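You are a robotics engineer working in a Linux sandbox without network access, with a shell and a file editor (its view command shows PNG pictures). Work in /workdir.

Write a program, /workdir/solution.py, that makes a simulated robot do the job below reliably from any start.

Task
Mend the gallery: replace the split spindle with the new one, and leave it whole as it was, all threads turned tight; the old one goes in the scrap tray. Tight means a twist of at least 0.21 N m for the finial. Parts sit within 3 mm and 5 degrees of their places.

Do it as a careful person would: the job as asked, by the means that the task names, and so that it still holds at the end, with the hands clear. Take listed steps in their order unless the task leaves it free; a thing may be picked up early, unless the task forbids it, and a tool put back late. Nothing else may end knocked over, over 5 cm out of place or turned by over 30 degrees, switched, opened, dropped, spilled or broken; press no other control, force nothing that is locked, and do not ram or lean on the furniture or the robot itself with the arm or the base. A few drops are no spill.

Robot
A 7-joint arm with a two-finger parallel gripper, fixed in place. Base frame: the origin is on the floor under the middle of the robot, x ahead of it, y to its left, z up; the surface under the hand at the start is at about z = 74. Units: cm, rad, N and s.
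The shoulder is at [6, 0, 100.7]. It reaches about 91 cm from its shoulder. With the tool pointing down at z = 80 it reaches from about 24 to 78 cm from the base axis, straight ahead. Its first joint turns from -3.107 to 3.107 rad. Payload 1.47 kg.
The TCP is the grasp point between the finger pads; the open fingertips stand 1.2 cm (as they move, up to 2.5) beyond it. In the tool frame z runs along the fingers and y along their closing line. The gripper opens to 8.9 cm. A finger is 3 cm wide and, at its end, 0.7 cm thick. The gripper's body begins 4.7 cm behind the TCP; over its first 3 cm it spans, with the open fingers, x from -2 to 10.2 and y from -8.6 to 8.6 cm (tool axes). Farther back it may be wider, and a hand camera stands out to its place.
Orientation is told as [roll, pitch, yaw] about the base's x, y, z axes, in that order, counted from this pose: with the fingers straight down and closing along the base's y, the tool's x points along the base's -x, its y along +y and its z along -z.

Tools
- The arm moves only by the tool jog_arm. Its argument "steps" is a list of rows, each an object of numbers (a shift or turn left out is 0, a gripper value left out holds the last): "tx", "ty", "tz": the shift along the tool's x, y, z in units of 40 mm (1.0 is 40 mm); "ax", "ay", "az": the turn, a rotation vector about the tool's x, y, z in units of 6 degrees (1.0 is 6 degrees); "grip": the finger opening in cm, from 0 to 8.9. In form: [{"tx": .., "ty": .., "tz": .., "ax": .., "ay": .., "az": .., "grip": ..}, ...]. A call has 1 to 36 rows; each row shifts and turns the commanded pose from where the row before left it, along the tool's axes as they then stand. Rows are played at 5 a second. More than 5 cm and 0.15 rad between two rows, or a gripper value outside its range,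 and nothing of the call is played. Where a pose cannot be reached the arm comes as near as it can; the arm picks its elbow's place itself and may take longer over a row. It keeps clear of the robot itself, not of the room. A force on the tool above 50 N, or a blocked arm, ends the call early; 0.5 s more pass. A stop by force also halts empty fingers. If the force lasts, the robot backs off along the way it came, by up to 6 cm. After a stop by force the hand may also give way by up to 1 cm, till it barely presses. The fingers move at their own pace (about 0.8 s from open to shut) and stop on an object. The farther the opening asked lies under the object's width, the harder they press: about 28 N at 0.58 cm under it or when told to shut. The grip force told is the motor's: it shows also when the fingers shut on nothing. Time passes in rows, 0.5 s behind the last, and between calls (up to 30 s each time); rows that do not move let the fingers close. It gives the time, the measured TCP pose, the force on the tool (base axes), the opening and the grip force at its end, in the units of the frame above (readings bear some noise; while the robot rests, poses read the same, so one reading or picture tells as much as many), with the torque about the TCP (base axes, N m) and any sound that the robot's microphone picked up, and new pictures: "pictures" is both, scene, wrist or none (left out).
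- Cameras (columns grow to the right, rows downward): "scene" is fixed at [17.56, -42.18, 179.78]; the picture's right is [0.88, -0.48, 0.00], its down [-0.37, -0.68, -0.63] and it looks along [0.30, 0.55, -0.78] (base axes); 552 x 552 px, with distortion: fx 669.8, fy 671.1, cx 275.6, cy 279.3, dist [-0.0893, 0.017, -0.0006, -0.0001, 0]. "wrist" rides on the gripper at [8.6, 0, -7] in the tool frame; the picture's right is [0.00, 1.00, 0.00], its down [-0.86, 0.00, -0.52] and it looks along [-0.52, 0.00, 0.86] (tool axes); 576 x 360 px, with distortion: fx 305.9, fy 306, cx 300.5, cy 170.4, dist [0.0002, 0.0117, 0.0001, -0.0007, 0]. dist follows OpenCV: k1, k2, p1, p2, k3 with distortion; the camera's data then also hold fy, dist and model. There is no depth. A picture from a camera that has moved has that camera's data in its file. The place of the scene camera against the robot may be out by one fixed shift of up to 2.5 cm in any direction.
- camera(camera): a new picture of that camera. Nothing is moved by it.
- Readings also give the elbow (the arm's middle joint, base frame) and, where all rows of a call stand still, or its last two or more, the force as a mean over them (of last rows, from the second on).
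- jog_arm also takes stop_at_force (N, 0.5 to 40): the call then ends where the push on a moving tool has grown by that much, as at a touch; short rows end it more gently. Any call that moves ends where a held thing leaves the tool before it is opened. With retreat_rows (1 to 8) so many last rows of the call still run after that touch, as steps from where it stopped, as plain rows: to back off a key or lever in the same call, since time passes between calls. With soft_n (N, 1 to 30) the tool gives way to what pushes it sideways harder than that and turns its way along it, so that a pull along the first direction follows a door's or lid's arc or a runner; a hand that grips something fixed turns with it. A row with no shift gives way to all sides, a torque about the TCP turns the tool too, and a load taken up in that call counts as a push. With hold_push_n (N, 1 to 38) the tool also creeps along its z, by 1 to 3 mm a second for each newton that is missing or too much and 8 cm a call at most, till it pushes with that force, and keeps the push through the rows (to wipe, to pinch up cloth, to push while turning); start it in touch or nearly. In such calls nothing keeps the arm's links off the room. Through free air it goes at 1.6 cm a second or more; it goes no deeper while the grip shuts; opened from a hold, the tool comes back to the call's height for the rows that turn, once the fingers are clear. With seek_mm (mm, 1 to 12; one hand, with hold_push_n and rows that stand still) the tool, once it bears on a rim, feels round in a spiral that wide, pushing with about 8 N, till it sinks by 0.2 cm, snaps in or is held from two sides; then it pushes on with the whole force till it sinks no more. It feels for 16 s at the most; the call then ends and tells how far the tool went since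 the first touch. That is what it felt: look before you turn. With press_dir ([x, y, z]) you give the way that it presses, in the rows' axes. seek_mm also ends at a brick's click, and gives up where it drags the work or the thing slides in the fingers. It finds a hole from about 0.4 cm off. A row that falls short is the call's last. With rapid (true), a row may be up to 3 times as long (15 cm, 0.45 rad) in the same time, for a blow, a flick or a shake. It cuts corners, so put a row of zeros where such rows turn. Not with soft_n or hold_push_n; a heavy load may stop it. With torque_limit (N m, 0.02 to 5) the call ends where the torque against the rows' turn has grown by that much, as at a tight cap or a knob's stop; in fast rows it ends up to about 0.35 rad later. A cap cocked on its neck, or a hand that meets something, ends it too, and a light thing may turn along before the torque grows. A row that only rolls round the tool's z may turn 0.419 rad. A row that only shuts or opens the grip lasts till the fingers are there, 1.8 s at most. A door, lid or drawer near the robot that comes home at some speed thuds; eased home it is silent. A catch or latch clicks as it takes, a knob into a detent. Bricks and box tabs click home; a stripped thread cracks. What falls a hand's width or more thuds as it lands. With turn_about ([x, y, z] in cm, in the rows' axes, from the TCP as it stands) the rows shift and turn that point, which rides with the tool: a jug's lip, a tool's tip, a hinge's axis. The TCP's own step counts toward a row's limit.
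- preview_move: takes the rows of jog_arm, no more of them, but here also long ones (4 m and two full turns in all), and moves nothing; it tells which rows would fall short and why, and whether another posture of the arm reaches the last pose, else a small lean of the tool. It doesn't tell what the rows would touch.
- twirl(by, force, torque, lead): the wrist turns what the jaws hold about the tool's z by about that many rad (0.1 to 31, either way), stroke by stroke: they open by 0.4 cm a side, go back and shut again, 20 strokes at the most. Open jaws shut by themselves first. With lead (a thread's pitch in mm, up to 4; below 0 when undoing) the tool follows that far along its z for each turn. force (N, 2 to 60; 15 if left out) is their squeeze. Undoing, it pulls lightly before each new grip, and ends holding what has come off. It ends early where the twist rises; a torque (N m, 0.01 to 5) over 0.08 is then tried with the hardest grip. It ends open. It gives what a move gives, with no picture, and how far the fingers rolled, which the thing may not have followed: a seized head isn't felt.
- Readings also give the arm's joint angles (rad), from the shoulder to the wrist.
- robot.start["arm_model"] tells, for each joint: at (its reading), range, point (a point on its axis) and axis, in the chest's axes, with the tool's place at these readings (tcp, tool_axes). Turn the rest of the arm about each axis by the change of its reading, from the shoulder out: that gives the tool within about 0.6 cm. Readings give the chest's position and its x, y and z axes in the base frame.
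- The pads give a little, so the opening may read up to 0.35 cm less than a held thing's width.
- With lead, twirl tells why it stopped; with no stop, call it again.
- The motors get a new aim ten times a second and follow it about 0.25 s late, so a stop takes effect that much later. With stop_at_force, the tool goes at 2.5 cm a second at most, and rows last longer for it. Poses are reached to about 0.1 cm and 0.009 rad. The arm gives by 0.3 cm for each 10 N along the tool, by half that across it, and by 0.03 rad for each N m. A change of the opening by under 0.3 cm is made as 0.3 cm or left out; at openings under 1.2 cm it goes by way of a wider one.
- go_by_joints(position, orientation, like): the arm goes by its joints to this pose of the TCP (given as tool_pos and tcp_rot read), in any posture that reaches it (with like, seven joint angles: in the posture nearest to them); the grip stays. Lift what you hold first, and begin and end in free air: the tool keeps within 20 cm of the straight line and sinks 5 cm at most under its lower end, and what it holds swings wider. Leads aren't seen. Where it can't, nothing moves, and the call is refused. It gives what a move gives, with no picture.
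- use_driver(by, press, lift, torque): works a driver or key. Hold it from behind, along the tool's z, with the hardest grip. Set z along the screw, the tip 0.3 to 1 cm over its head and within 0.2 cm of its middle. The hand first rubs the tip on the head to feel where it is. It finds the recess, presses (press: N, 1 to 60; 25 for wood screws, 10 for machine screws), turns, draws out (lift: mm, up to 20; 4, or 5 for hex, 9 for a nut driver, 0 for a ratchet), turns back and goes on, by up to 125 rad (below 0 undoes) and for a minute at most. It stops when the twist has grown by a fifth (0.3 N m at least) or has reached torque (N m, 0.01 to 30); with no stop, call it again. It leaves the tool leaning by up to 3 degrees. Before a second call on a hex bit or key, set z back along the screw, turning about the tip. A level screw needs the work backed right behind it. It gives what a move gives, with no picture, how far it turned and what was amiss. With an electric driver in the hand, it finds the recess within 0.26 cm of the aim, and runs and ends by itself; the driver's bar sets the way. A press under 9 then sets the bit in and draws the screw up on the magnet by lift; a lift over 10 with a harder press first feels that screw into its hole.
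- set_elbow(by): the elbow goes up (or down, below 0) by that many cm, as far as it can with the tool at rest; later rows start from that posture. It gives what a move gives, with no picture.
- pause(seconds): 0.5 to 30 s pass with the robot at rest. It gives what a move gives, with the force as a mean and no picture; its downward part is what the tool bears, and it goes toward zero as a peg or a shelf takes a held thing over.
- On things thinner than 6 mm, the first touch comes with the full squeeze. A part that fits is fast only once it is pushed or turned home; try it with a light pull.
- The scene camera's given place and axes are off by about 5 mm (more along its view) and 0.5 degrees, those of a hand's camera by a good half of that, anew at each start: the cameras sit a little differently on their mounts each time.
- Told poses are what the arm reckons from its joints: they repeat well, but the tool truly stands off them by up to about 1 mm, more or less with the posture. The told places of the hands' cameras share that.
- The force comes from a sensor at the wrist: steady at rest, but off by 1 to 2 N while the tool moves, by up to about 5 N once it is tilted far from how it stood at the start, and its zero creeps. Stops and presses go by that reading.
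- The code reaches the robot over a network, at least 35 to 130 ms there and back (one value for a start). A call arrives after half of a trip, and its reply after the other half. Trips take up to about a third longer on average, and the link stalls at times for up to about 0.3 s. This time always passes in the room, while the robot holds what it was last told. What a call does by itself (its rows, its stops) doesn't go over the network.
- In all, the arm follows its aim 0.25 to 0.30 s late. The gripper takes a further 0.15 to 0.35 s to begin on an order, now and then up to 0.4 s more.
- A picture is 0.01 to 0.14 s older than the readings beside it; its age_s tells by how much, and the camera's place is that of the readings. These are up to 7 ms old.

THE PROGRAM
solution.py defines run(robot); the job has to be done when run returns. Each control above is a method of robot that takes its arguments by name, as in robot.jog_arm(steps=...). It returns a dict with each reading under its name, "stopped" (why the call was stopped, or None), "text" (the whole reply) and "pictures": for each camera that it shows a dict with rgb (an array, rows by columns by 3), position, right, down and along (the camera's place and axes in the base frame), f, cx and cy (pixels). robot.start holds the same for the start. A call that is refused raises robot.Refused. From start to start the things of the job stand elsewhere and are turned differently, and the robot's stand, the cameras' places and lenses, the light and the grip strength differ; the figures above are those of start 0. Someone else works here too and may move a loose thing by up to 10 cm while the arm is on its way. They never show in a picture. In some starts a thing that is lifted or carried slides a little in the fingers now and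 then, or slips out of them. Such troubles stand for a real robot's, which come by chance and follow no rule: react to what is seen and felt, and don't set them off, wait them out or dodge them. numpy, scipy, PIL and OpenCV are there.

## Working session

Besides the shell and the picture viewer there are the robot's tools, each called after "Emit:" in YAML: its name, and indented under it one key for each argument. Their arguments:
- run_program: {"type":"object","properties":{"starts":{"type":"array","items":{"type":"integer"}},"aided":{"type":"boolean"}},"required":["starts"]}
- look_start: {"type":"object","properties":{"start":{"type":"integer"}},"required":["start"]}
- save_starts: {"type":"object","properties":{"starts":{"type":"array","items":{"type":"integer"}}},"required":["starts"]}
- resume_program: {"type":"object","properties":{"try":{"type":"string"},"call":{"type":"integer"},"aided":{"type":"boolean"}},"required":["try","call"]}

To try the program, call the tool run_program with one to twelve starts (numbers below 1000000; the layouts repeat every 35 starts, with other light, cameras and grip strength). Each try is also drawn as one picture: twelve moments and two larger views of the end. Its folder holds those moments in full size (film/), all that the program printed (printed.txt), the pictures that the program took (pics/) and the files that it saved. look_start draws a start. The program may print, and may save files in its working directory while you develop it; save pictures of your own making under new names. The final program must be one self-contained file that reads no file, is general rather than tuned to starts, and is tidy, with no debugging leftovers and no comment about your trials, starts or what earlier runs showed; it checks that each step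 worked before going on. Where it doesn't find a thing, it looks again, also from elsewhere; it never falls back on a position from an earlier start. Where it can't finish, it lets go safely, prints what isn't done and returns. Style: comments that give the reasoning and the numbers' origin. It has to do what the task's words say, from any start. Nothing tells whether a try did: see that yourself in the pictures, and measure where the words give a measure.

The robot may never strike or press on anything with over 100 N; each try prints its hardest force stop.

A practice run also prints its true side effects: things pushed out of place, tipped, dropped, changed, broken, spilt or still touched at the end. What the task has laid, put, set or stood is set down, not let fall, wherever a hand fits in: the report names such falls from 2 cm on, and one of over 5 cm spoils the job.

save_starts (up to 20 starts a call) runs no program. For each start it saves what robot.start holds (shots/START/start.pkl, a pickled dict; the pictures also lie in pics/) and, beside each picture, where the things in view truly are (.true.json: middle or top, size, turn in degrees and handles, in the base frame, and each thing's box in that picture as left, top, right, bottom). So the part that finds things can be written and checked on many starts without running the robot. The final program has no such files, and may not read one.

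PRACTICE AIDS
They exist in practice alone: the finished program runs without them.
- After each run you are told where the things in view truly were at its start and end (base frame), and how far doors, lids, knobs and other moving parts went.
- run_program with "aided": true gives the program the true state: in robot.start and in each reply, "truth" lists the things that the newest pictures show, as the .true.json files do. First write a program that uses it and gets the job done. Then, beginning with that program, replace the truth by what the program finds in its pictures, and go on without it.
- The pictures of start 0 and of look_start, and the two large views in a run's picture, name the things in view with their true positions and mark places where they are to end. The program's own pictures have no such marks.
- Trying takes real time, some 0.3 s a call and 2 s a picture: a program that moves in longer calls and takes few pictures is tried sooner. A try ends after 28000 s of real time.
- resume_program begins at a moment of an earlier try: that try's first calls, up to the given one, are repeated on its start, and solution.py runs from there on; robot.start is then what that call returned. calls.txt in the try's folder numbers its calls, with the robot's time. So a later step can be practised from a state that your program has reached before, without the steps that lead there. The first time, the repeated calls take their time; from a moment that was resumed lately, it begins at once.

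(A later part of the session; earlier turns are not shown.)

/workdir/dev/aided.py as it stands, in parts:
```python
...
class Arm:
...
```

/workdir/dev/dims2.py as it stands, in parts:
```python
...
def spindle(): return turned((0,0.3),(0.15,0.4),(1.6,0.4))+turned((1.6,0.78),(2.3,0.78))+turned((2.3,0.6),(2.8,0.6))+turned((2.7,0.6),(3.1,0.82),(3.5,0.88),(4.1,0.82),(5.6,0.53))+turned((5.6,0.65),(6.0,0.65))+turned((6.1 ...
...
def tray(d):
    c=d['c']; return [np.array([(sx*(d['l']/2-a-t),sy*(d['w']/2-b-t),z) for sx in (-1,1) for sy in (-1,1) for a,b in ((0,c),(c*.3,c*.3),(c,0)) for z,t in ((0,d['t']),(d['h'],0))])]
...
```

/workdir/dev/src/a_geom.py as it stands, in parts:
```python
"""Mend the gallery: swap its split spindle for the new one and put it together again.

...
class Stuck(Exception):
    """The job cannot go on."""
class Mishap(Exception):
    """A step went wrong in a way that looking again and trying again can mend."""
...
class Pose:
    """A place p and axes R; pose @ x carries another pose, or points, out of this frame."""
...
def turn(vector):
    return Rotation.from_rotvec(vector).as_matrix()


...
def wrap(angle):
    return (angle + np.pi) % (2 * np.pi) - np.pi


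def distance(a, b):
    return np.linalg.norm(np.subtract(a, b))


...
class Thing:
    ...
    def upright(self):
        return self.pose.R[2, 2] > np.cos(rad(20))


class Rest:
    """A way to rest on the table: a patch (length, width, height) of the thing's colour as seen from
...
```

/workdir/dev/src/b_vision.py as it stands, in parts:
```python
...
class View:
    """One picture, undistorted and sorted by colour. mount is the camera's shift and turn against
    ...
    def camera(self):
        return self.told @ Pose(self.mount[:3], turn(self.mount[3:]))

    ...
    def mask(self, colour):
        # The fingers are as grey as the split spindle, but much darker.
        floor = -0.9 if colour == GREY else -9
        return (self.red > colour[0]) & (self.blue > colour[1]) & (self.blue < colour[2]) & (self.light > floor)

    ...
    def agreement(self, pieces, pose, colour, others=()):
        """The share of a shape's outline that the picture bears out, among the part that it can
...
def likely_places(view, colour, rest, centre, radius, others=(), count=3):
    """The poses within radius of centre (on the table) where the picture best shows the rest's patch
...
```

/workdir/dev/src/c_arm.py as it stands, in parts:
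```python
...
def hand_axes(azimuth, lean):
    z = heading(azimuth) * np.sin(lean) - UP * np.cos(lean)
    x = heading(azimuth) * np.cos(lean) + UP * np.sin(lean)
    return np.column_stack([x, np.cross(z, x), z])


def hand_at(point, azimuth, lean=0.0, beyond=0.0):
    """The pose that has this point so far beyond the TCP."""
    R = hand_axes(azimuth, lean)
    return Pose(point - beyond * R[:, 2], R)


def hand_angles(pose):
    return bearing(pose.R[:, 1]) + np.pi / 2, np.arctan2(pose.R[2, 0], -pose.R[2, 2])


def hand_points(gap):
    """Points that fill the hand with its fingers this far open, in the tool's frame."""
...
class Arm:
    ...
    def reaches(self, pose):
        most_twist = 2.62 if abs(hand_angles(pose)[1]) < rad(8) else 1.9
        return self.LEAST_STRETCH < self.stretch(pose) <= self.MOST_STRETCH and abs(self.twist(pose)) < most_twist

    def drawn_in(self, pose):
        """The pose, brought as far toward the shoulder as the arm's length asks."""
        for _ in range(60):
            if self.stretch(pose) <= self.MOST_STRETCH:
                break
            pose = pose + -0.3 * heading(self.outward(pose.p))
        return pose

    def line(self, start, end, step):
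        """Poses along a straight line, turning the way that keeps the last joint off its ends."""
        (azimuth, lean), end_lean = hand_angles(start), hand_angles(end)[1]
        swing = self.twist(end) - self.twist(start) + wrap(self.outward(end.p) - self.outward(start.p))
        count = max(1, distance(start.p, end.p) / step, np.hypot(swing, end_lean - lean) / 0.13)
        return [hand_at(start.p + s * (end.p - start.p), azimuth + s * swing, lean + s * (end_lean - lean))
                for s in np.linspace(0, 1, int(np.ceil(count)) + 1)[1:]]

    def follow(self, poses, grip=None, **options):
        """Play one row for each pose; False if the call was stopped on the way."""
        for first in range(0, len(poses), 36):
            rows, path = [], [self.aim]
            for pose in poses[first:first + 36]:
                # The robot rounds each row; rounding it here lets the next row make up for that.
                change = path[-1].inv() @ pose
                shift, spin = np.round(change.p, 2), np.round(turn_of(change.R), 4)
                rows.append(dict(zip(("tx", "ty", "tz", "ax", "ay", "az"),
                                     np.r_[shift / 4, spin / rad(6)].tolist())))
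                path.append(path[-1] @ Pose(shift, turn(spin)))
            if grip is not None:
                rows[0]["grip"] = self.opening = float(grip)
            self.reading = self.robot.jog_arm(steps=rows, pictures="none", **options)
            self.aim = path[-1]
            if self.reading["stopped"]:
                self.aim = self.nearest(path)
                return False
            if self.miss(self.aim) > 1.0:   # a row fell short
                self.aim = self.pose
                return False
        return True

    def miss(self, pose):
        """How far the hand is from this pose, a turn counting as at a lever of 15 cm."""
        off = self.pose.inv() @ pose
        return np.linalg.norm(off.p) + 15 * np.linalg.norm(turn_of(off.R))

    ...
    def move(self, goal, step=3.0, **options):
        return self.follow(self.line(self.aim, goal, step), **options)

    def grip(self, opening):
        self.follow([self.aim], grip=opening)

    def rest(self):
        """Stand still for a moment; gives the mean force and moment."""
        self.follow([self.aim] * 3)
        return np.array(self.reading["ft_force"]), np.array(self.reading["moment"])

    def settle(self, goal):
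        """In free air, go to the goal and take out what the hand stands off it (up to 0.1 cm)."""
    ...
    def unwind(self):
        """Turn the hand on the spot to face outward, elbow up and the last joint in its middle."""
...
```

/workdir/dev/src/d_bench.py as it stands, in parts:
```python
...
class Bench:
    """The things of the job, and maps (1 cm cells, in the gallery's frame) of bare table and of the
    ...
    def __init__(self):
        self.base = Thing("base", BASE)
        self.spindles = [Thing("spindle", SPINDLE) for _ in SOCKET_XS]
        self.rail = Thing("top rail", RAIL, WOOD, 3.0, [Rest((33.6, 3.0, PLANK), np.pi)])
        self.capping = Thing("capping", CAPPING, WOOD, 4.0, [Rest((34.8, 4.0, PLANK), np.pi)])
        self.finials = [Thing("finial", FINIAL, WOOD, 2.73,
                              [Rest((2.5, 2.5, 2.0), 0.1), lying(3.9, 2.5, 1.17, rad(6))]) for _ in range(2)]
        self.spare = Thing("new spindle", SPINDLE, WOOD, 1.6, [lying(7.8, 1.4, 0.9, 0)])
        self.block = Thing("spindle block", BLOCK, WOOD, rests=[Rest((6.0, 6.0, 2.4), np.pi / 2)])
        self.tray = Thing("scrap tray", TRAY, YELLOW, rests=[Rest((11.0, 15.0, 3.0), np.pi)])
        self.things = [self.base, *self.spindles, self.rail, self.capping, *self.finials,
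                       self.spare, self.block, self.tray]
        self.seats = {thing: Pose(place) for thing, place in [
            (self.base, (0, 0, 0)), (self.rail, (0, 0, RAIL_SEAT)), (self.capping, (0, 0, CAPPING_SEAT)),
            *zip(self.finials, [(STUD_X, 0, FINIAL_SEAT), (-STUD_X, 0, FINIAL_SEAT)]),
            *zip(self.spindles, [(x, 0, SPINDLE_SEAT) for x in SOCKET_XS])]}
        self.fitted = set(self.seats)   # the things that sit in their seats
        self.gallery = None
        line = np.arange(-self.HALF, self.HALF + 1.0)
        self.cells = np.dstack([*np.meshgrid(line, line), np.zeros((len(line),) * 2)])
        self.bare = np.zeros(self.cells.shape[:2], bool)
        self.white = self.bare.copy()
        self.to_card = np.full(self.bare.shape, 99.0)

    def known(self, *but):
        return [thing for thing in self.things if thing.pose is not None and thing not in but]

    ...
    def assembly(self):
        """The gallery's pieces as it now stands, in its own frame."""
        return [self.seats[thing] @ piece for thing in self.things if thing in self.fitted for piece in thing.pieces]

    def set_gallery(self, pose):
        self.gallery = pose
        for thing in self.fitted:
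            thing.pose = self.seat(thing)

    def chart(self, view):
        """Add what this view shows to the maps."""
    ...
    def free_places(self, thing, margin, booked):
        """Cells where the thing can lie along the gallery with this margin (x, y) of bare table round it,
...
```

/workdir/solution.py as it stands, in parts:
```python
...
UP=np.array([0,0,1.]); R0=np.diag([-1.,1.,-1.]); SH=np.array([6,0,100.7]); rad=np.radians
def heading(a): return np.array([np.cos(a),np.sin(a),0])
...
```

```bash
cd /workdir/dev/src && cat > e_hand.py <<'E'


# ---------------------------------------------------------------- looking, moving and holding

HOVER = 5.5   # over a grasp; the fingertips then clear the tallest part by more than 1 cm


class Worker:
    """The arm at the bench: it finds things, moves clear of them, takes them and sets them down."""

    def __init__(self, robot):
        self.robot, self.arm, self.bench = robot, Arm(robot), Bench()
        self.mount = np.zeros(6)
        self.held = None   # the thing in the fingers
        self.hold = None   # its pose in the tool's frame

    # -- moving

    def room(self, poses, gap, *but):
        """The least distance that the hand and its load keep from other things in these poses."""
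        if self.bench.gallery is None:
            return 99
        points = hand_points(gap)
        if min((pose @ points)[:, 2].min() for pose in poses) < self.bench.gallery.p[2] + 0.1:
            return -1
        if self.held and self.held not in but:
            load = [np.linspace(piece, piece[::-1], 7).reshape(-1, 3) if len(piece) == 8 else piece[::4]
                    for piece in self.held.pieces]
            points = np.vstack([points, self.hold @ np.vstack(load)])
        return self.bench.room(np.vstack([pose @ points for pose in poses]), self.held, *but)

    def fits(self, poses, gap, *but, margin=0.3):
        return all(map(self.arm.reaches, poses)) and self.room(poses, gap, *but) > margin

    def over(self, pose, height=HOVER):
        return self.arm.drawn_in(pose + height * UP)

    def go(self, goal, gap=None):
        """Go up, across and down to the goal, no higher than it takes to pass everything by 1.5 cm."""
        arm = self.arm
        for _ in range(2):
            start = arm.aim = arm.aim if arm.miss(arm.aim) < 0.3 else arm.pose
            width = max(arm.gap, gap or 0)
            wanted = min(1.5, self.room([start], width) - 0.1, self.room([goal], width) - 0.1)
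            for height in max(start.p[2], goal.p[2]) + np.arange(0, 24, 2.0):
                corners = [start, self.over(start, height - start.p[2]), self.over(goal, height - goal.p[2]), goal]
                path = [goal] if distance(start.p, goal.p) < 0.01 else []
                path = [arm.drawn_in(pose) for a, b in zip(corners, corners[1:])
                        if distance(a.p, b.p) + distance(a.R, b.R) > 0.01
                        for pose in arm.line(a, b, 2.5 if self.held else 4.0) + [b]] or path
                if self.room(path or [goal], width) >= wanted:
                    break
            arrived = arm.follow(path or [goal], grip=gap)
            self.check_grip()
            if arrived:
                return
            if arm.reading["stopped"]:
                arm.move(self.over(arm.aim, 4))
                raise Mishap("the hand met something on its way")
            arm.move(self.over(arm.aim, max(0, 100 - arm.aim.p[2])))
            arm.unwind()
        raise Mishap("the arm could not reach a pose")

    def sink(self, goal, force, past=0.5):
        """Go straight down at 1 cm/s till a touch; gives the height over the goal at which it ended."""
        self.arm.move(goal + -past * UP, step=0.2, stop_at_force=force)
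        self.check_grip()
        return self.arm.pose.p[2] - goal.p[2]

    def lift(self, height):
        """Draw the held thing straight up out of its seat, giving way if it binds."""
        goal = self.arm.aim + height * UP
        for force in (8, 14, 20):
            free = self.arm.move(goal, step=0.45, stop_at_force=force)
            self.check_grip()
            if free:
                return
        raise Mishap(f"the {self.held.name} does not come free")

    # -- looking

    def picture(self):
        self.arm.rest()
        view = View(self.robot.camera(camera="wrist")["pictures"]["wrist"], self.mount)
        if self.bench.gallery is not None:
            self.bench.chart(view)
        return view

    def look_at(self, point, span, azimuth=None, lean=LOOK_DOWN):
        """A picture of the point from about that far off, from the nearest pose that the arm can take."""
        azimuth = self.arm.outward(point) if azimuth is None else azimuth
        changes = itertools.product((0, 0.35, -0.35, 0.7, -0.7, 1.2, -1.2),
                                    (0, 0.15, -0.15, 0.3, -0.3, 0.45, -0.54, 0.6), (1, 1.25, 0.85))
        for swing, tip, scale in sorted(changes, key=lambda c: abs(c[0]) + 1.5 * abs(c[1]) + abs(c[2] - 1)):
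            R = hand_axes(azimuth + swing, lean + tip)
            pose = Pose(point - R @ (CAMERA + span * scale * CAMERA_ALONG), R)
            if self.fits([pose], OPEN, margin=2):
                self.go(pose, None if self.held else OPEN)
                break
        return self.picture()

    def spot(self, view, thing, centre=None, radius=22):
        """Look for a loose thing in this view, where it last was or else round centre; True if it is there."""
        others = self.bench.known(thing, *([self.bench.spare] if thing is self.bench.block else []))
        centre = np.r_[(thing.pose.p if centre is None else centre)[:2], self.bench.gallery.p[2]]

        def tried(guess):
            pose = fit([(view, thing.pieces)], guess, ON_TABLE, thing.colour)
            return view.agreement(thing.pieces, pose, thing.colour, others) or 0, pose

        found = [tried(thing.pose)] if thing.pose is not None else []
        if not found or found[0][0] < 0.85:
            patch = DARK_WOOD if thing in (self.bench.capping, *self.bench.finials) else thing.colour
            found += [tried(guess) for rest in thing.rests
                      for _, guess in likely_places(view, patch, rest, centre, radius, others)]
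        score, pose = max(found, key=lambda pair: pair[0], default=(0, None))
        if score < 0.7:
            return False
        thing.pose = pose
        if thing is self.bench.block and self.bench.spare_in_block:
            self.bench.spare.pose = pose + SPARE_SEAT * UP
        return True

    def look_down_on(self, thing):
        size = np.ptp(np.vstack(thing.pieces), axis=0)
        middle = thing.pose @ np.vstack(thing.pieces).mean(0)
        if size[0] < 30:
            return self.look_at(middle, 19 + size[1] * 0.8)
        broadside = thing.pose.yaw + np.pi / 2   # a plank fits the picture only across it
        if abs(wrap(broadside - self.arm.outward(middle))) > np.pi / 2:
            broadside += np.pi
        return self.look_at(middle, 26, broadside)

    def find(self, thing):
        """Find a loose thing and measure it from close above; failing that, search the whole bench."""
        gallery = self.bench.gallery
        sweep = [gallery @ (x, y, 0) for y in (-12, 6) for x in (0, -26, 26)] \
            + [gallery @ (x, -8, 0) for x in (-45, 48)]
        if thing.pose is not None:
            sweep = [thing.pose.p] + sorted(sweep, key=lambda point: distance(point, thing.pose.p))
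        for point in [None] * (thing.pose is not None) + sweep:
            if point is None or self.spot(self.look_at(point, 38), thing, point, 40):
                for _ in range(3):
                    before = thing.pose.p
                    if not self.spot(self.look_down_on(thing), thing):
                        break
                    if distance(before, thing.pose.p) < 2:
                        return
        raise Mishap(f"the {thing.name} is not to be seen on the table")

    # -- holding

    def take(self, thing, grasps, mark=None):
        """Grip the thing by the first of grasps() that fits. A loose thing is found first, by the
        outline of mark (itself, or what it stands in), and seen again from right over it."""
        arm, gap, loose = self.arm, thing.width + 1.8, thing not in self.bench.fitted
        mark = mark or thing
        for _ in range(4):
            if loose:
                self.find(mark)
            grasp = next((pose for pose in grasps() if self.fits([pose], gap, thing)
                          and self.fits([self.over(pose)], gap, thing) and arm.reaches(pose + 2.2 * UP)), None)
            if grasp is None:
                raise Mishap(f"the hand cannot get at the {thing.name}")
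            self.go(self.over(grasp), gap)
            if not loose:
                break
            before = thing.pose
            if self.spot(self.picture(), mark, radius=12) and distance(before.p, thing.pose.p) < 0.3:
                if mark in (self.bench.rail, self.bench.capping):
                    thing.pose = before   # from here a plank shows only in part
                grasp = thing.pose @ before.inv() @ grasp
                break
        else:
            raise Mishap(f"the {thing.name} does not stay where it was seen")
        arm.settle(self.over(grasp, 3))
        if not arm.move(grasp, step=0.5, stop_at_force=5) and distance(arm.pose.p, grasp.p) > 0.3:
            arm.move(self.over(grasp))
            raise Mishap(f"the fingers met something over the {thing.name}")
        arm.rest()
        hold = grasp.inv() @ thing.pose + (arm.pose.inv() @ grasp).p * [1, 0, 1]   # the pads centre it along y
        arm.grip(0)
        if abs(arm.gap - thing.width) > 0.35:
            arm.grip(gap)
            arm.move(self.over(grasp))
            raise Mishap(f"the fingers did not close on the {thing.name}")
        self.held, self.hold = thing, hold

    def check_grip(self):
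        """Raise a Mishap if the held thing has left the fingers."""
        thing = self.held
        if thing and self.arm.opening == 0 and self.arm.gap < 0.55 * thing.width:
            below = self.arm.pose.p * [1, 1, 0] + self.bench.gallery.p * UP
            thing.pose, self.held = Pose(below, turn(UP * self.bench.gallery.yaw)), None
            self.bench.fitted.discard(thing)
            raise Mishap(f"the {thing.name} slipped out of the fingers")

    def held_lean(self):
        """The lean of the hand at which the held thing is upright."""
        axis = self.hold.R[:, 2]
        return np.arctan2(axis[0], -axis[2])

    def hand_for(self, point, azimuth):
        """The hand's pose that has the held thing upright with its foot at this point."""
        R = hand_axes(azimuth, self.held_lean())
        return Pose(point - R @ self.hold.p, R)

    def let_go(self, pose):
        """Open and rise, leaving the held thing at this pose."""
        thing, self.held = self.held, None
        thing.pose = pose
        self.arm.grip(thing.width + 1.6)
        self.arm.move(self.over(self.arm.aim), step=2.0)
E
cat > f_job.py <<'E'


# ---------------------------------------------------------------- the job

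BEYOND_BALL = 1.0     # the finial's widest part lies in the middle of the pads
OVER_PLANK = 2.65     # TCP over a plank's underside: the fingertips end 0.2 above that
SWINGS = (0, 0.4, -0.4, 0.8, -0.8, 1.2, -1.2, 1.6, -1.6, 2.1, -2.1, 2.5, -2.5)   # azimuths to try, from outward


class Job(Worker):

    # -- finding the gallery

    def first_views(self):
        """The start's pictures, then views from high up all round."""
        yield from (View(picture, np.zeros(6)) for picture in self.robot.start["pictures"].values())
        for azimuth in (0, 0.6, -0.6, 1.2, -1.2):
            self.arm.move(hand_at(self.arm.shoulder * [1, 1, 0] + 48 * heading(azimuth) + 114 * UP,
                                  azimuth, LOOK_DOWN))
            yield self.picture()

    def gallery_guesses(self, view, centre, radius):
        capping = Rest((34.8, 4.0, FINIAL_SEAT), np.pi)
        for _, pose in likely_places(view, DARK_WOOD, capping, centre, radius, count=2):
            away = pose.R[:, 1] @ heading(self.arm.outward(pose.p)) > 0
            yield pose if away else pose @ Pose(R=turn(UP * np.pi))

    def find_gallery(self):
        bench = self.bench
        for first in self.first_views():
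            for guess in self.gallery_guesses(first, np.array([30.0, 0, 74.0]), 90):   # the table is at about 74
                view = self.look_at(guess @ (0, -5, 0), 44, guess.yaw + np.pi / 2)
                for pose in self.gallery_guesses(view, guess.p, 35):
                    pose = fit([(view, bench.assembly())], pose, ANY_HEIGHT, WOOD, reach=1.5)
                    if (view.agreement(bench.assembly(), pose, WOOD) or 0) > 0.5:
                        bench.set_gallery(pose)
                        bench.chart(view)
                        return view
        raise Stuck("the gallery is not to be seen")

    def survey(self):
        """Measure the gallery from several sides. The same fit finds how the wrist camera really sits
        on the hand, as its error turns with the hand while the gallery stays put."""
        bench = self.bench
        self.arm.unwind()
        views = [self.find_gallery()]
        for place, span, facing, lean in (((24, -4, 0), 38, 1, LOOK_DOWN), ((-22, -2, 0), 38, 1, rad(38)),
                                          ((0, -1, 9), 24, 1, LOOK_DOWN), ((6, 0, 9), 24, 2, 0),
                                          ((-6, 0, 9), 24, 0, 0)):
            views.append(self.look_at(bench.gallery @ place, span, bench.gallery.yaw + facing * np.pi / 2, lean))
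        self.sights = [(view, bench.assembly()) for view in views]
        self.refit_gallery()
        if np.median([view.agreement(pieces, bench.gallery, WOOD) or 0 for view, pieces in self.sights]) < 0.75:
            raise Stuck("the gallery does not look as expected")
        for thing in (bench.tray, bench.block):
            if not any([self.spot(view, thing, bench.gallery.p, 55) for view in views[:3]]):
                self.find(thing)

    def refit_gallery(self):
        self.bench.set_gallery(fit(self.sights, self.bench.gallery, ANY_HEIGHT, WOOD, calibrate=True))

    @property
    def plank_azimuth(self):
        """Along the gallery, the way that is nearer to outward."""
        gallery = self.bench.gallery
        return gallery.yaw + np.pi * (gallery.R[:, 0] @ heading(self.arm.outward(gallery.p)) < 0)

    # -- parking

    def park(self):
        """Set the held thing down on bare table in front of the gallery, leaving room for those to come."""
        bench, thing = self.bench, self.held
        # Wished place and margin. The planks lie in two lanes with finger room between them; the
        # finials, which could roll, keep well away from the table's edge.
        wishes = {bench.rail: ((6, -10.5, 0), (1.5, 3)), bench.capping: ((6, -18, 0), (1.5, 3)),
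                  bench.finials[0]: ((29, -11, 0), (4, 5.5)), bench.finials[1]: ((-17, -11, 0), (4, 5.5))}
        booked, hand = [], None
        for other, (wish, margin) in wishes.items():
            if other is not thing and other not in bench.fitted:
                continue
            places = bench.free_places(other, margin, booked)
            places = bench.gallery @ places[np.argsort(np.linalg.norm((places - wish) * [1, 1.5, 1], axis=1))]
            if other is not thing:
                booked += [(other, Pose(place, bench.gallery.R)) for place in places[:1]]
                continue
            hands = (self.hand_for(place, azimuth) for place in places[:150] for azimuth in (
                [self.arm.outward(place) + swing for swing in SWINGS] if thing in bench.finials
                else [self.plank_azimuth]))
            hand = next((hand for hand in hands if self.fits([hand + 0.1 * UP, self.over(hand)], thing.width + 2)), None)
            break
        if hand is None:
            raise Stuck(f"there is no room to put the {thing.name} down")
        self.go(hand + 2 * UP)
        self.sink(hand, 2.5, past=1.5)
        rests = self.arm.pose @ self.hold
        self.let_go(Pose(np.r_[rests.p[:2], bench.gallery.p[2]], turn(UP * rests.yaw)))

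    # -- finials

    def strokes(self, finial):
        """Lean and half stroke for turning this finial. Beyond the reach of an upright hand, a leaning
        one swings round the stud in shorter strokes."""
        ball = self.bench.seat(finial) @ (0, 0, BALL)
        outward = self.arm.outward(ball)
        for lean, half in ((0, 2.5), (20, 1.1), (24, 1.05), (28, 1.0), (32, 0.8), (36, 0.6)):
            if all(self.arm.reaches(hand_at(ball + rise * UP, outward + swing, rad(lean), BEYOND_BALL))
                   for swing in (-half, 0, half) for rise in (0, 2.8)):
                return outward, rad(lean), half
        raise Stuck("a finial is out of the arm's reach")

    def swing(self, ball, lean, start, end, pitch=0.0, step=None, **options):
        """Swing the hand round the upright through ball, from azimuth start to end, following a thread
        of this pitch. Gives the azimuth reached and the ball's place there."""
        step = step or (0.4 if lean == 0 else 0.13)   # just under the limits for a row
        azimuths = np.linspace(start, end, int(np.ceil(abs(end - start) / step)) + 1)[1:]
        rise = UP * pitch / (2 * np.pi)
        poses = [hand_at(ball + rise * (azimuth - start), azimuth, lean, BEYOND_BALL) for azimuth in azimuths]
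        if not self.arm.follow(poses, **options):
            middle = (start + end) / 2
            end = middle + wrap(hand_angles(self.arm.aim)[0] - middle)
        return end, ball + rise * (end - start)

    def on_thread(self):
        """Pull lightly. The arm gives 0.3 cm for 10 N, so 0.2 cm makes about 6 N if the thread holds."""
        arm, start = self.arm, self.arm.aim
        before = arm.rest()[0][2]
        arm.move(start + 0.2 * UP)
        pull = before - arm.rest()[0][2]
        arm.move(start)
        self.note("pull", pull)
        return pull > 2

    def unscrew(self, finial):
        arm = self.arm
        outward, lean, half = self.strokes(finial)
        first, last = outward - half, outward + half
        ball = self.bench.seat(finial) @ (0, 0, BALL)
        self.take(finial, lambda: [hand_at(ball, first, lean, BEYOND_BALL)])
        turns = 0
        while turns < 2.5 * THREAD_TURNS:
            ball = self.swing(ball, lean, first, last, PITCH * (turns < THREAD_TURNS))[1]
            turns += half / np.pi
            self.note("undo", turns)
            if turns > THREAD_TURNS - 1 and not self.on_thread():
                self.bench.fitted.discard(finial)
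                self.lift(1.8)
                return
            arm.grip(finial.width + 1)
            self.swing(ball, lean, last, first)
            arm.grip(0)
        self.let_go(finial.pose)
        raise Stuck("a finial does not come off its stud")

    def screw_on(self, finial):
        arm, bench = self.arm, self.bench
        outward, lean, half = self.strokes(finial)
        first, last = outward + half, outward - half

        def grasps():
            ball = finial.pose @ (0, 0, BALL)
            return (hand_at(ball, arm.outward(ball) + swing, lean, BEYOND_BALL) for swing in SWINGS)

        self.take(finial, grasps)
        self.lift(1.5)
        start = bench.seat(finial) @ (0, 0, THREAD_TURNS * PITCH)
        self.insert(start, first, STUD_TOP - FINIAL_SEAT - THREAD_TURNS * PITCH, 3)
        ball = arm.aim @ (0, 0, BEYOND_BALL)
        turns = 0
        while True:
            slow = turns + half / np.pi > THREAD_TURNS - 0.7
            reached, ball = self.swing(ball, lean, first, last, PITCH, 0.13 if slow else None, torque_limit=0.1)
            turns += (first - reached) / (2 * np.pi)
            self.note("screw", turns)
            if arm.reading["stopped"]:
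                break
            if turns > THREAD_TURNS + 3:
                raise Stuck("a finial does not come to its seat")
            arm.grip(finial.width + 1)
            self.swing(ball, lean, last, first)
            arm.grip(0)
        self.tighten(finial, ball, lean, reached, first)
        bench.fitted.add(finial)
        self.let_go(bench.seat(finial))

    def tighten(self, finial, ball, lean, azimuth, first):
        arm = self.arm
        arm.grip(finial.width + 1)
        if first - azimuth > 0.05:
            azimuth = self.swing(ball, lean, azimuth, first)[0]
        zero = arm.rest()[1][2]
        arm.grip(0)
        for _ in range(40):
            twist = arm.rest()[1][2] - zero
            self.note("twist", twist)
            if twist > 0.3:
                return
            azimuth = self.swing(ball, lean, azimuth, azimuth - 0.03)[0]

    def insert(self, point, azimuth, depth, force):
        """Lower the held thing till its foot is at point, over a pin or into a hole that it meets depth
        higher. Where it lands on the rim instead, try again a little to each side."""
        goal = self.hand_for(point, azimuth)
        above = (depth + 0.5) * UP
        self.go(self.over(goal, depth + 2))
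        self.note("arrived")
        ring = [heading(azimuth + k * np.pi / 3) for k in (0, 3, 1, 4, 2, 5)]
        for offset in [0 * UP] + [0.15 * way for way in ring] + [0.3 * way for way in ring]:
            self.arm.settle(goal + offset + above)
            height = self.sink(goal + offset, force)
            self.note("insert", height)
            if height < 0.2:
                return
            self.arm.move(goal + offset + above, step=0.5)
        raise Stuck(f"the {self.held.name} does not go into its place")

    # -- planks

    def take_plank(self, plank):
        def grasps():
            yaw = plank.pose.yaw
            azimuths = sorted((yaw, yaw + np.pi), key=lambda a: abs(wrap(a - self.plank_azimuth)))
            return [hand_at(plank.pose.p + OVER_PLANK * UP, azimuth) for azimuth in azimuths]

        self.take(plank, grasps)

    def lift_off(self, plank):
        self.take_plank(plank)
        self.bench.fitted.discard(plank)
        self.lift(STUD_TOP + 0.8 - self.bench.seats[plank].p[2])

    def put_on(self, plank):
        bench = self.bench
        self.take_plank(plank)
        self.lift(1.5)
        self.insert(bench.seat(plank).p, self.plank_azimuth, STUD_TOP - bench.seats[plank].p[2], 6)
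        bench.fitted.add(plank)
        self.let_go(bench.seat(plank))

    # -- spindles

    def pick_out_split(self):
        """The split spindle is the weathered, grey one."""
        bench = self.bench
        view = self.look_at(bench.gallery @ (0, -1, 5), 26, bench.gallery.yaw + np.pi / 2, rad(15))
        self.sights.append((view, bench.assembly()))
        self.refit_gallery()
        axis = [[(0, 0, z) for z in np.linspace(3, 7, 12)]]
        greys = [view.at(view.mask(GREY), spindle.pose @ axis).mean() for spindle in bench.spindles]
        self.note("greys", greys)
        if max(greys) < 0.4:
            raise Mishap("no spindle looks split")
        self.old = old = bench.spindles[int(np.argmax(greys))]
        old.name, old.colour, old.width, old.rests = "split spindle", GREY, 1.56, bench.spare.rests
        bench.seats[bench.spare] = bench.seats[old]

    def scrap(self):
        arm, bench, old = self.arm, self.bench, self.old
        self.find(bench.tray)
        across_row = bench.gallery.yaw + np.pi / 2
        self.take(old, lambda: (hand_at(old.pose @ (0, 0, COLLAR), across_row, rad(lean))
                                for lean in (-14, -7, 0, 10, 20)))
        bench.fitted.discard(old)
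        self.lift(2.2)
        points = self.hold @ np.vstack(old.pieces)
        hands = []
        for lean in sorted(rad([-14, 0, 30, 38, 46]), key=lambda lean: abs(np.cos(lean - self.held_lean()))):
            for azimuth in bench.tray.pose.yaw + rad([90, -90, 0, 180]):
                R = hand_axes(azimuth, lean)
                load = points @ R.T
                middle = np.r_[(load.min(0) + load.max(0))[:2] / 2, load[:, 2].min()]
                hands.append(Pose(bench.tray.pose @ (0, 0, TRAY_FLOOR) - middle, R))
        hand = next((hand for hand in hands if self.fits([hand + 0.4 * UP, self.over(hand)], 3.2, old)), None)
        if hand is None:
            raise Stuck("the hand cannot get into the scrap tray")
        self.go(self.over(hand))
        self.note("arrived")
        arm.move(hand + 1.5 * UP, step=0.5, stop_at_force=3)
        self.sink(hand, 2)
        self.let_go(None)

    def fit_spare(self):
        arm, bench, spare = self.arm, self.bench, self.bench.spare

        def grasps():
            collar = spare.pose @ (0, 0, COLLAR)
            return (hand_at(collar, arm.outward(collar) + swing, rad(lean))
                    for lean in range(0, 60, 3) for swing in SWINGS[:5])

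        self.take(spare, grasps, bench.block)
        bench.spare_in_block = False
        self.lift(2.2)
        seat = bench.seat(spare)
        azimuths = bench.gallery.yaw + np.pi / 2 + np.array(SWINGS[:5]) / 2
        azimuth = next((a for a in azimuths if self.fits([self.hand_for(seat.p, a)], 3.2, spare)), azimuths[0])
        self.insert(seat.p, azimuth, 1.6, 3)
        bench.fitted.add(spare)
        self.let_go(seat)

    def note(self, *words):
        pass

    def do(self):
        bench = self.bench
        self.survey()
        for finial in bench.finials:
            self.unscrew(finial)
            self.park()
        for plank in (bench.capping, bench.rail):
            self.lift_off(plank)
            self.park()
        self.pick_out_split()
        self.scrap()
        self.fit_spare()
        for plank in (bench.rail, bench.capping):
            self.put_on(plank)
        for finial in bench.finials:
            self.screw_on(finial)
        self.look_at(bench.gallery @ (0, -2, 5), 34, bench.gallery.yaw + np.pi / 2, rad(45))


def run(robot):
    Job(robot).do()
E
sed -i 's/^        self.gallery = None$/        self.spare_in_block = True\n        self.gallery = None/' d_bench.py
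cat > ../debug.py <<'E'


# ================= development logging only =================
import pickle, traceback, time as _time
np.set_printoptions(precision=2, suppress=True, linewidth=200)
_LOG = open('log.txt', 'w')
def _log(*a, show=False):
    s = ' '.join(f'{x:.3f}' if isinstance(x, float) else str(x) for x in a)
    _LOG.write(s + '\n'); _LOG.flush()
    if show: print(s)
class _Spy:
    def __init__(s, robot):
        s.rb = robot; s.start = robot.start; s.Refused = robot.Refused; s.job = None; s.n = 0; s.k = 0
        s.truth = robot.start.get('truth', []); s.t = 0; s.last = None; s.seen = {}
    def __getattr__(s, name):
        f = getattr(s.rb, name)
        def call(**k):
            r = f(**k); s.n += 1; s.truth = r.get('truth', []); j = s.job
            if 't' in r:
                s.t = r['t']
                extra = [l[:200] for l in r['text'].split('\n') if l.split(':')[0] not in ('t','tool_pos','tcp_rot','ft_force','moment','finger_gap','grip_force','joint angles','elbow','chest position','chest axes','pictures','mean force') and not l.startswith('joints allow')]
                _log(f'  #{s.n}', name, len(k.get('steps', [])), {a: b for a, b in k.items() if a not in ('steps', 'pictures', 'position', 'orientation', 'like')} or '', r['t'], r['tool_pos'], 'F', r['ft_force'], 'M', r['moment'], 'gap', r['finger_gap'], r['grip_force'], 'q', np.round(r['joint angles'], 1).tolist(), extra or '')
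                if extra and not any('changed by as much' in e or 'torque grew' in e for e in extra): _log('TEXT', s.n, r['t'], extra, show=True)
                s.watch(Pose(r['tool_pos'], Rotation.from_euler('xyz', r['tcp_rot']).as_matrix() @ FINGERS_DOWN))
            if name == 'camera':
                tag = '_'.join(x.name for x in traceback.extract_stack()[:-1] if x.name not in ('run', 'do', 'picture', 'call', 'wrapped', '<module>', 'look_at', '<lambda>', 'main', 'attempt'))[-40:]
                pickle.dump(dict(tag=tag, n=s.n, pic=r['pictures'][k['camera']], truth=s.truth, mount=j.mount.copy(), tool=(j.arm.pose.p, j.arm.pose.R), gap=j.arm.gap,
                                 held=j.held and j.held.name, hold=j.held and (j.hold.p, j.hold.R), things=[(t.name, t.pose and (t.pose.p, t.pose.R)) for t in j.bench.things]), open(f'v{s.k:03d}_{tag}.pkl', 'wb'))
                _log(f'  #{s.n} picture v{s.k:03d}_{tag}'); s.k += 1
                s.watch(j.arm.pose)
            return r
        return call
    def near(s, name, p):
        names = {'new spindle': 'spindle'}
        c = [t for t in s.truth if t['name'] == names.get(name, name) and 'centre' in t]
        return min(c, key=lambda t: distance(t['centre'], p)) if c else None
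    def watch(s, tool):
        j = s.job
        if j.held:
            mid = np.vstack(j.held.pieces); mid = (mid.min(0) + mid.max(0)) / 2
            t = s.near(j.held.name, tool @ (j.hold @ mid))
            if t:
                e = tool.inv() @ t['centre'] - j.hold @ mid; tilt = np.degrees(np.arccos(np.clip((tool @ j.hold).R[2, 2], -1, 1)))
                now = np.r_[e, (t['tilt'] - tilt) / 12]
                if s.last is None or abs(now - s.last).max() > 0.2:
                    _log('HAND', s.n, s.t, j.held.name, 'off', e, 'tilt', t['tilt'], round(tilt), show=bool(abs(now).max() > 0.22)); s.last = now
        else: s.last = None
        for t in s.truth:
            if t['name'] in ('spindle block', 'scrap tray') and 'centre' in t:
                old = s.seen.get(t['name'])
                if old and distance(old, t['centre']) > 0.4: _log('MOVED', s.n, s.t, t['name'], old, t['centre'], t['yaw'], show=True)
                s.seen[t['name']] = t['centre']
def _wrap(cls, name, after=None):
    f = getattr(cls, name)
    def wrapped(self, *a, **k):
        _log('>', name, *[x.name for x in a if isinstance(x, Thing)], self.robot.n, self.robot.t)
        r = f(self, *a, **k)
        if after: after(self, r, *a, **k)
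        return r
    setattr(cls, name, wrapped)
def _spotted(self, ok, view, thing, *a, **k):
    if not ok: return _log('SPOT', thing.name, 'not seen')
    mid = np.vstack(thing.pieces); mid = thing.pose @ ((mid.min(0) + mid.max(0)) / 2); t = self.robot.near(thing.name, mid)
    e = mid - t['centre'] if t else np.zeros(3)
    _log('SPOT', thing.name, mid, 'err', e if t else None, 'yaw', round(np.degrees(thing.pose.yaw), 1), t and (t['yaw'], t['tilt']), 'agree', view.agreement(thing.pieces, thing.pose, thing.colour, self.bench.known(thing)), show=bool(abs(e[:2]).max() > 0.25))
def _refit(self, r):
    g = self.bench.gallery
    _log('GALLERY', g.p, round(np.degrees(g.yaw), 2), 'mount', self.mount[:3], np.degrees(self.mount[3:]), [round(v.agreement(p, g, WOOD) or 0, 2) for v, p in self.sights])
def _note(self, *words):
    t = self.held and self.robot.near(self.held.name, self.arm.pose.p)
    _log('NOTE', *words, t and (t['centre'], t['yaw'], t['tilt']))
    if words[0] == 'arrived': self.picture()
    if words[0] == 'insert' and abs(words[1]) > 0.2: _log('INSERT', self.held.name, words[1], show=True)
Job.note = _note
_wrap(Worker, 'spot', _spotted); _wrap(Job, 'refit_gallery', _refit)
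_wrap(Worker, 'lift', lambda self, r, *a: self.picture())
for _n in ('unscrew', 'park', 'lift_off', 'scrap', 'fit_spare', 'put_on', 'screw_on', 'tighten', 'insert'): _wrap(Job, _n)
for _n in ('take', 'find', 'let_go'): _wrap(Worker, _n)
_init = Worker.__init__
def _init2(self, robot):
    _init(self, robot); robot.job = self
Worker.__init__ = _init2
_run = run
def run(robot):
    spy = _Spy(robot)
    try: _run(spy)
    except Exception as e:
        _log(traceback.format_exc()); print('FAILED', spy.n, spy.t, repr(e), [x.name for x in traceback.extract_tb(e.__traceback__)][-5:])
        try: spy.camera(camera='wrist'); spy.camera(camera='scene')
        except Exception: pass
    print('cpu', round(_time.process_time()))
E
cat > ../build.sh <<'E'
#!/bin/bash
# build.sh [debug]: joins the parts into /workdir/solution.py
cd /workdir/dev
cat src/*.py > /workdir/solution.py
for f in "$@"; do cat $f.py >> /workdir/solution.py; done
python3 -c "import ast;ast.parse(open('/workdir/solution.py').read())" && wc -l /workdir/solution.py
E
chmod +x ../build.sh; ../build.sh debug; cd /tmp && python3 -c "exec(open('/workdir/solution.py').read())"; python3 -m pyflakes /workdir/solution.py 2>&1 | head
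```

```text
1216 /workdir/solution.py
python3.13: No module named pyflakes
```

Emit:
run_program:
  starts: [1,23]
  aided: true

```text
start 1: the program ran to its end; ended at 435 s after 247 calls; force stops 0; side effects: none; picture: runs/014_start1/film.png
truly, at the start (base frame, cm): spindle middle [53.0, 46.0, 78.5], turned -90.0 degrees; spindle middle [53.0, 41.0, 78.5], turned -90.0 degrees; spindle middle [53.0, 36.0, 78.5], turned -90.0 degrees; spindle middle [60.7, 53.7, 78.7], turned -83.0 degrees; spindle middle [53.0, 26.0, 78.5], turned -90.0 degrees; top rail middle [53.0, 36.0, 82.0], turned -90.0 degrees; capping middle [53.0, 36.0, 83.2], turned -90.0 degrees; finial middle [53.0, 51.0, 85.7], turned -90.0 degrees; finial middle [53.0, 21.0, 85.7], turned -90.0 degrees; split spindle middle [53.0, 31.0, 78.5], turned -90.0 degrees; scrap tray top [57.0, 6.0, 74.4], turned -90.0 degrees
truly, at the end (base frame, cm): spindle middle [53.0, 46.0, 78.5], turned -90.0 degrees; spindle middle [53.0, 41.0, 78.5], turned -90.0 degrees; spindle middle [53.0, 36.0, 78.5], turned -90.0 degrees; spindle middle [53.0, 31.0, 78.5], turned -127.0 degrees; spindle middle [53.0, 26.0, 78.5], turned -90.0 degrees; top rail middle [53.1, 36.0, 82.0], turned -90.0 degrees; capping middle [30.0, 28.1, 74.6], turned -90.0 degrees; finial middle [42.1, 7.0, 75.9], turned -116.0 degrees; split spindle middle [55.5, 6.0, 75.3], turned -90.0 degrees; scrap tray top [57.0, 6.0, 74.4], turned -90.0 degrees; scrap tray middle [57.0, 6.0, 75.7], turned -90.0 degrees; spindle block middle [60.7, 53.7, 75.2], turned -78.0 degrees
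SPOT scrap tray [57.02  5.68 75.82] err [ 0.02 -0.32  0.12] yaw 90.100 (-90.0, 0) agree 0.992
SPOT spindle block [52.43 18.44 75.27] err [ -8.27 -35.26   0.07] yaw -0.600 (-78.0, 0) agree 0.714
FAILED 245 434.5 Mishap('the fingers met something over the capping') ['wrapped', 'put_on', 'take_plank', 'wrapped', 'take']
cpu 6

start 23: the program ran to its end; ended at 522 s after 270 calls; force stops 0; side effects: none; picture: runs/014_start23/film.png
truly, at the start (base frame, cm): spindle middle [63.0, 41.0, 78.5], turned -90.0 degrees; spindle middle [63.0, 36.0, 78.5], turned -90.0 degrees; spindle middle [63.0, 31.0, 78.5], turned -90.0 degrees; spindle middle [67.9, 58.8, 78.7], turned -105.0 degrees; spindle middle [63.0, 21.0, 78.5], turned -90.0 degrees; top rail middle [63.0, 31.0, 82.0], turned -90.0 degrees; capping middle [63.0, 31.0, 83.2], turned -90.0 degrees; finial middle [63.0, 46.0, 85.7], turned -90.0 degrees; finial middle [63.0, 16.0, 85.7], turned -90.0 degrees; split spindle middle [63.0, 26.0, 78.5], turned -90.0 degrees; scrap tray top [67.0, 1.0, 74.4], turned -90.0 degrees
truly, at the end (base frame, cm): spindle middle [63.0, 41.0, 78.5], turned -91.0 degrees; spindle middle [63.0, 36.0, 78.5], turned -90.0 degrees; spindle middle [63.0, 31.0, 78.5], turned -90.0 degrees; spindle middle [63.0, 26.0, 78.5], turned -148.0 degrees; spindle middle [63.0, 21.0, 78.5], turned -90.0 degrees; top rail middle [53.0, 25.0, 74.6], turned -90.0 degrees; capping middle [45.1, 24.9, 74.6], turned -90.0 degrees; finial middle [51.0, 47.9, 75.9], turned -42.0 degrees; finial middle [52.0, 1.9, 75.9], turned -114.0 degrees; split spindle middle [65.7, 1.3, 75.3], turned -88.0 degrees; scrap tray top [67.0, 1.0, 74.4], turned -90.0 degrees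; scrap tray middle [67.0, 1.0, 75.7], turned -90.0 degrees; spindle block middle [67.9, 58.8, 75.2], turned -100.0 degrees; leaflet middle [94.5, 23.8, 87.3], turned -79.0 degrees
SPOT spindle block [62.39 13.66 75.16] err [ -5.51 -45.14  -0.04] yaw -0.900 (-100.0, 0) agree 0.725
HAND 183 390.900 capping off [-0.03  0.07 -0.94] tilt 2 0
INSERT new spindle 0.788
INSERT new spindle -0.212
FAILED 268 521.8 Mishap('the hand cannot get at the top rail') ['wrapped', 'put_on', 'take_plank', 'wrapped', 'take']
cpu 6
```

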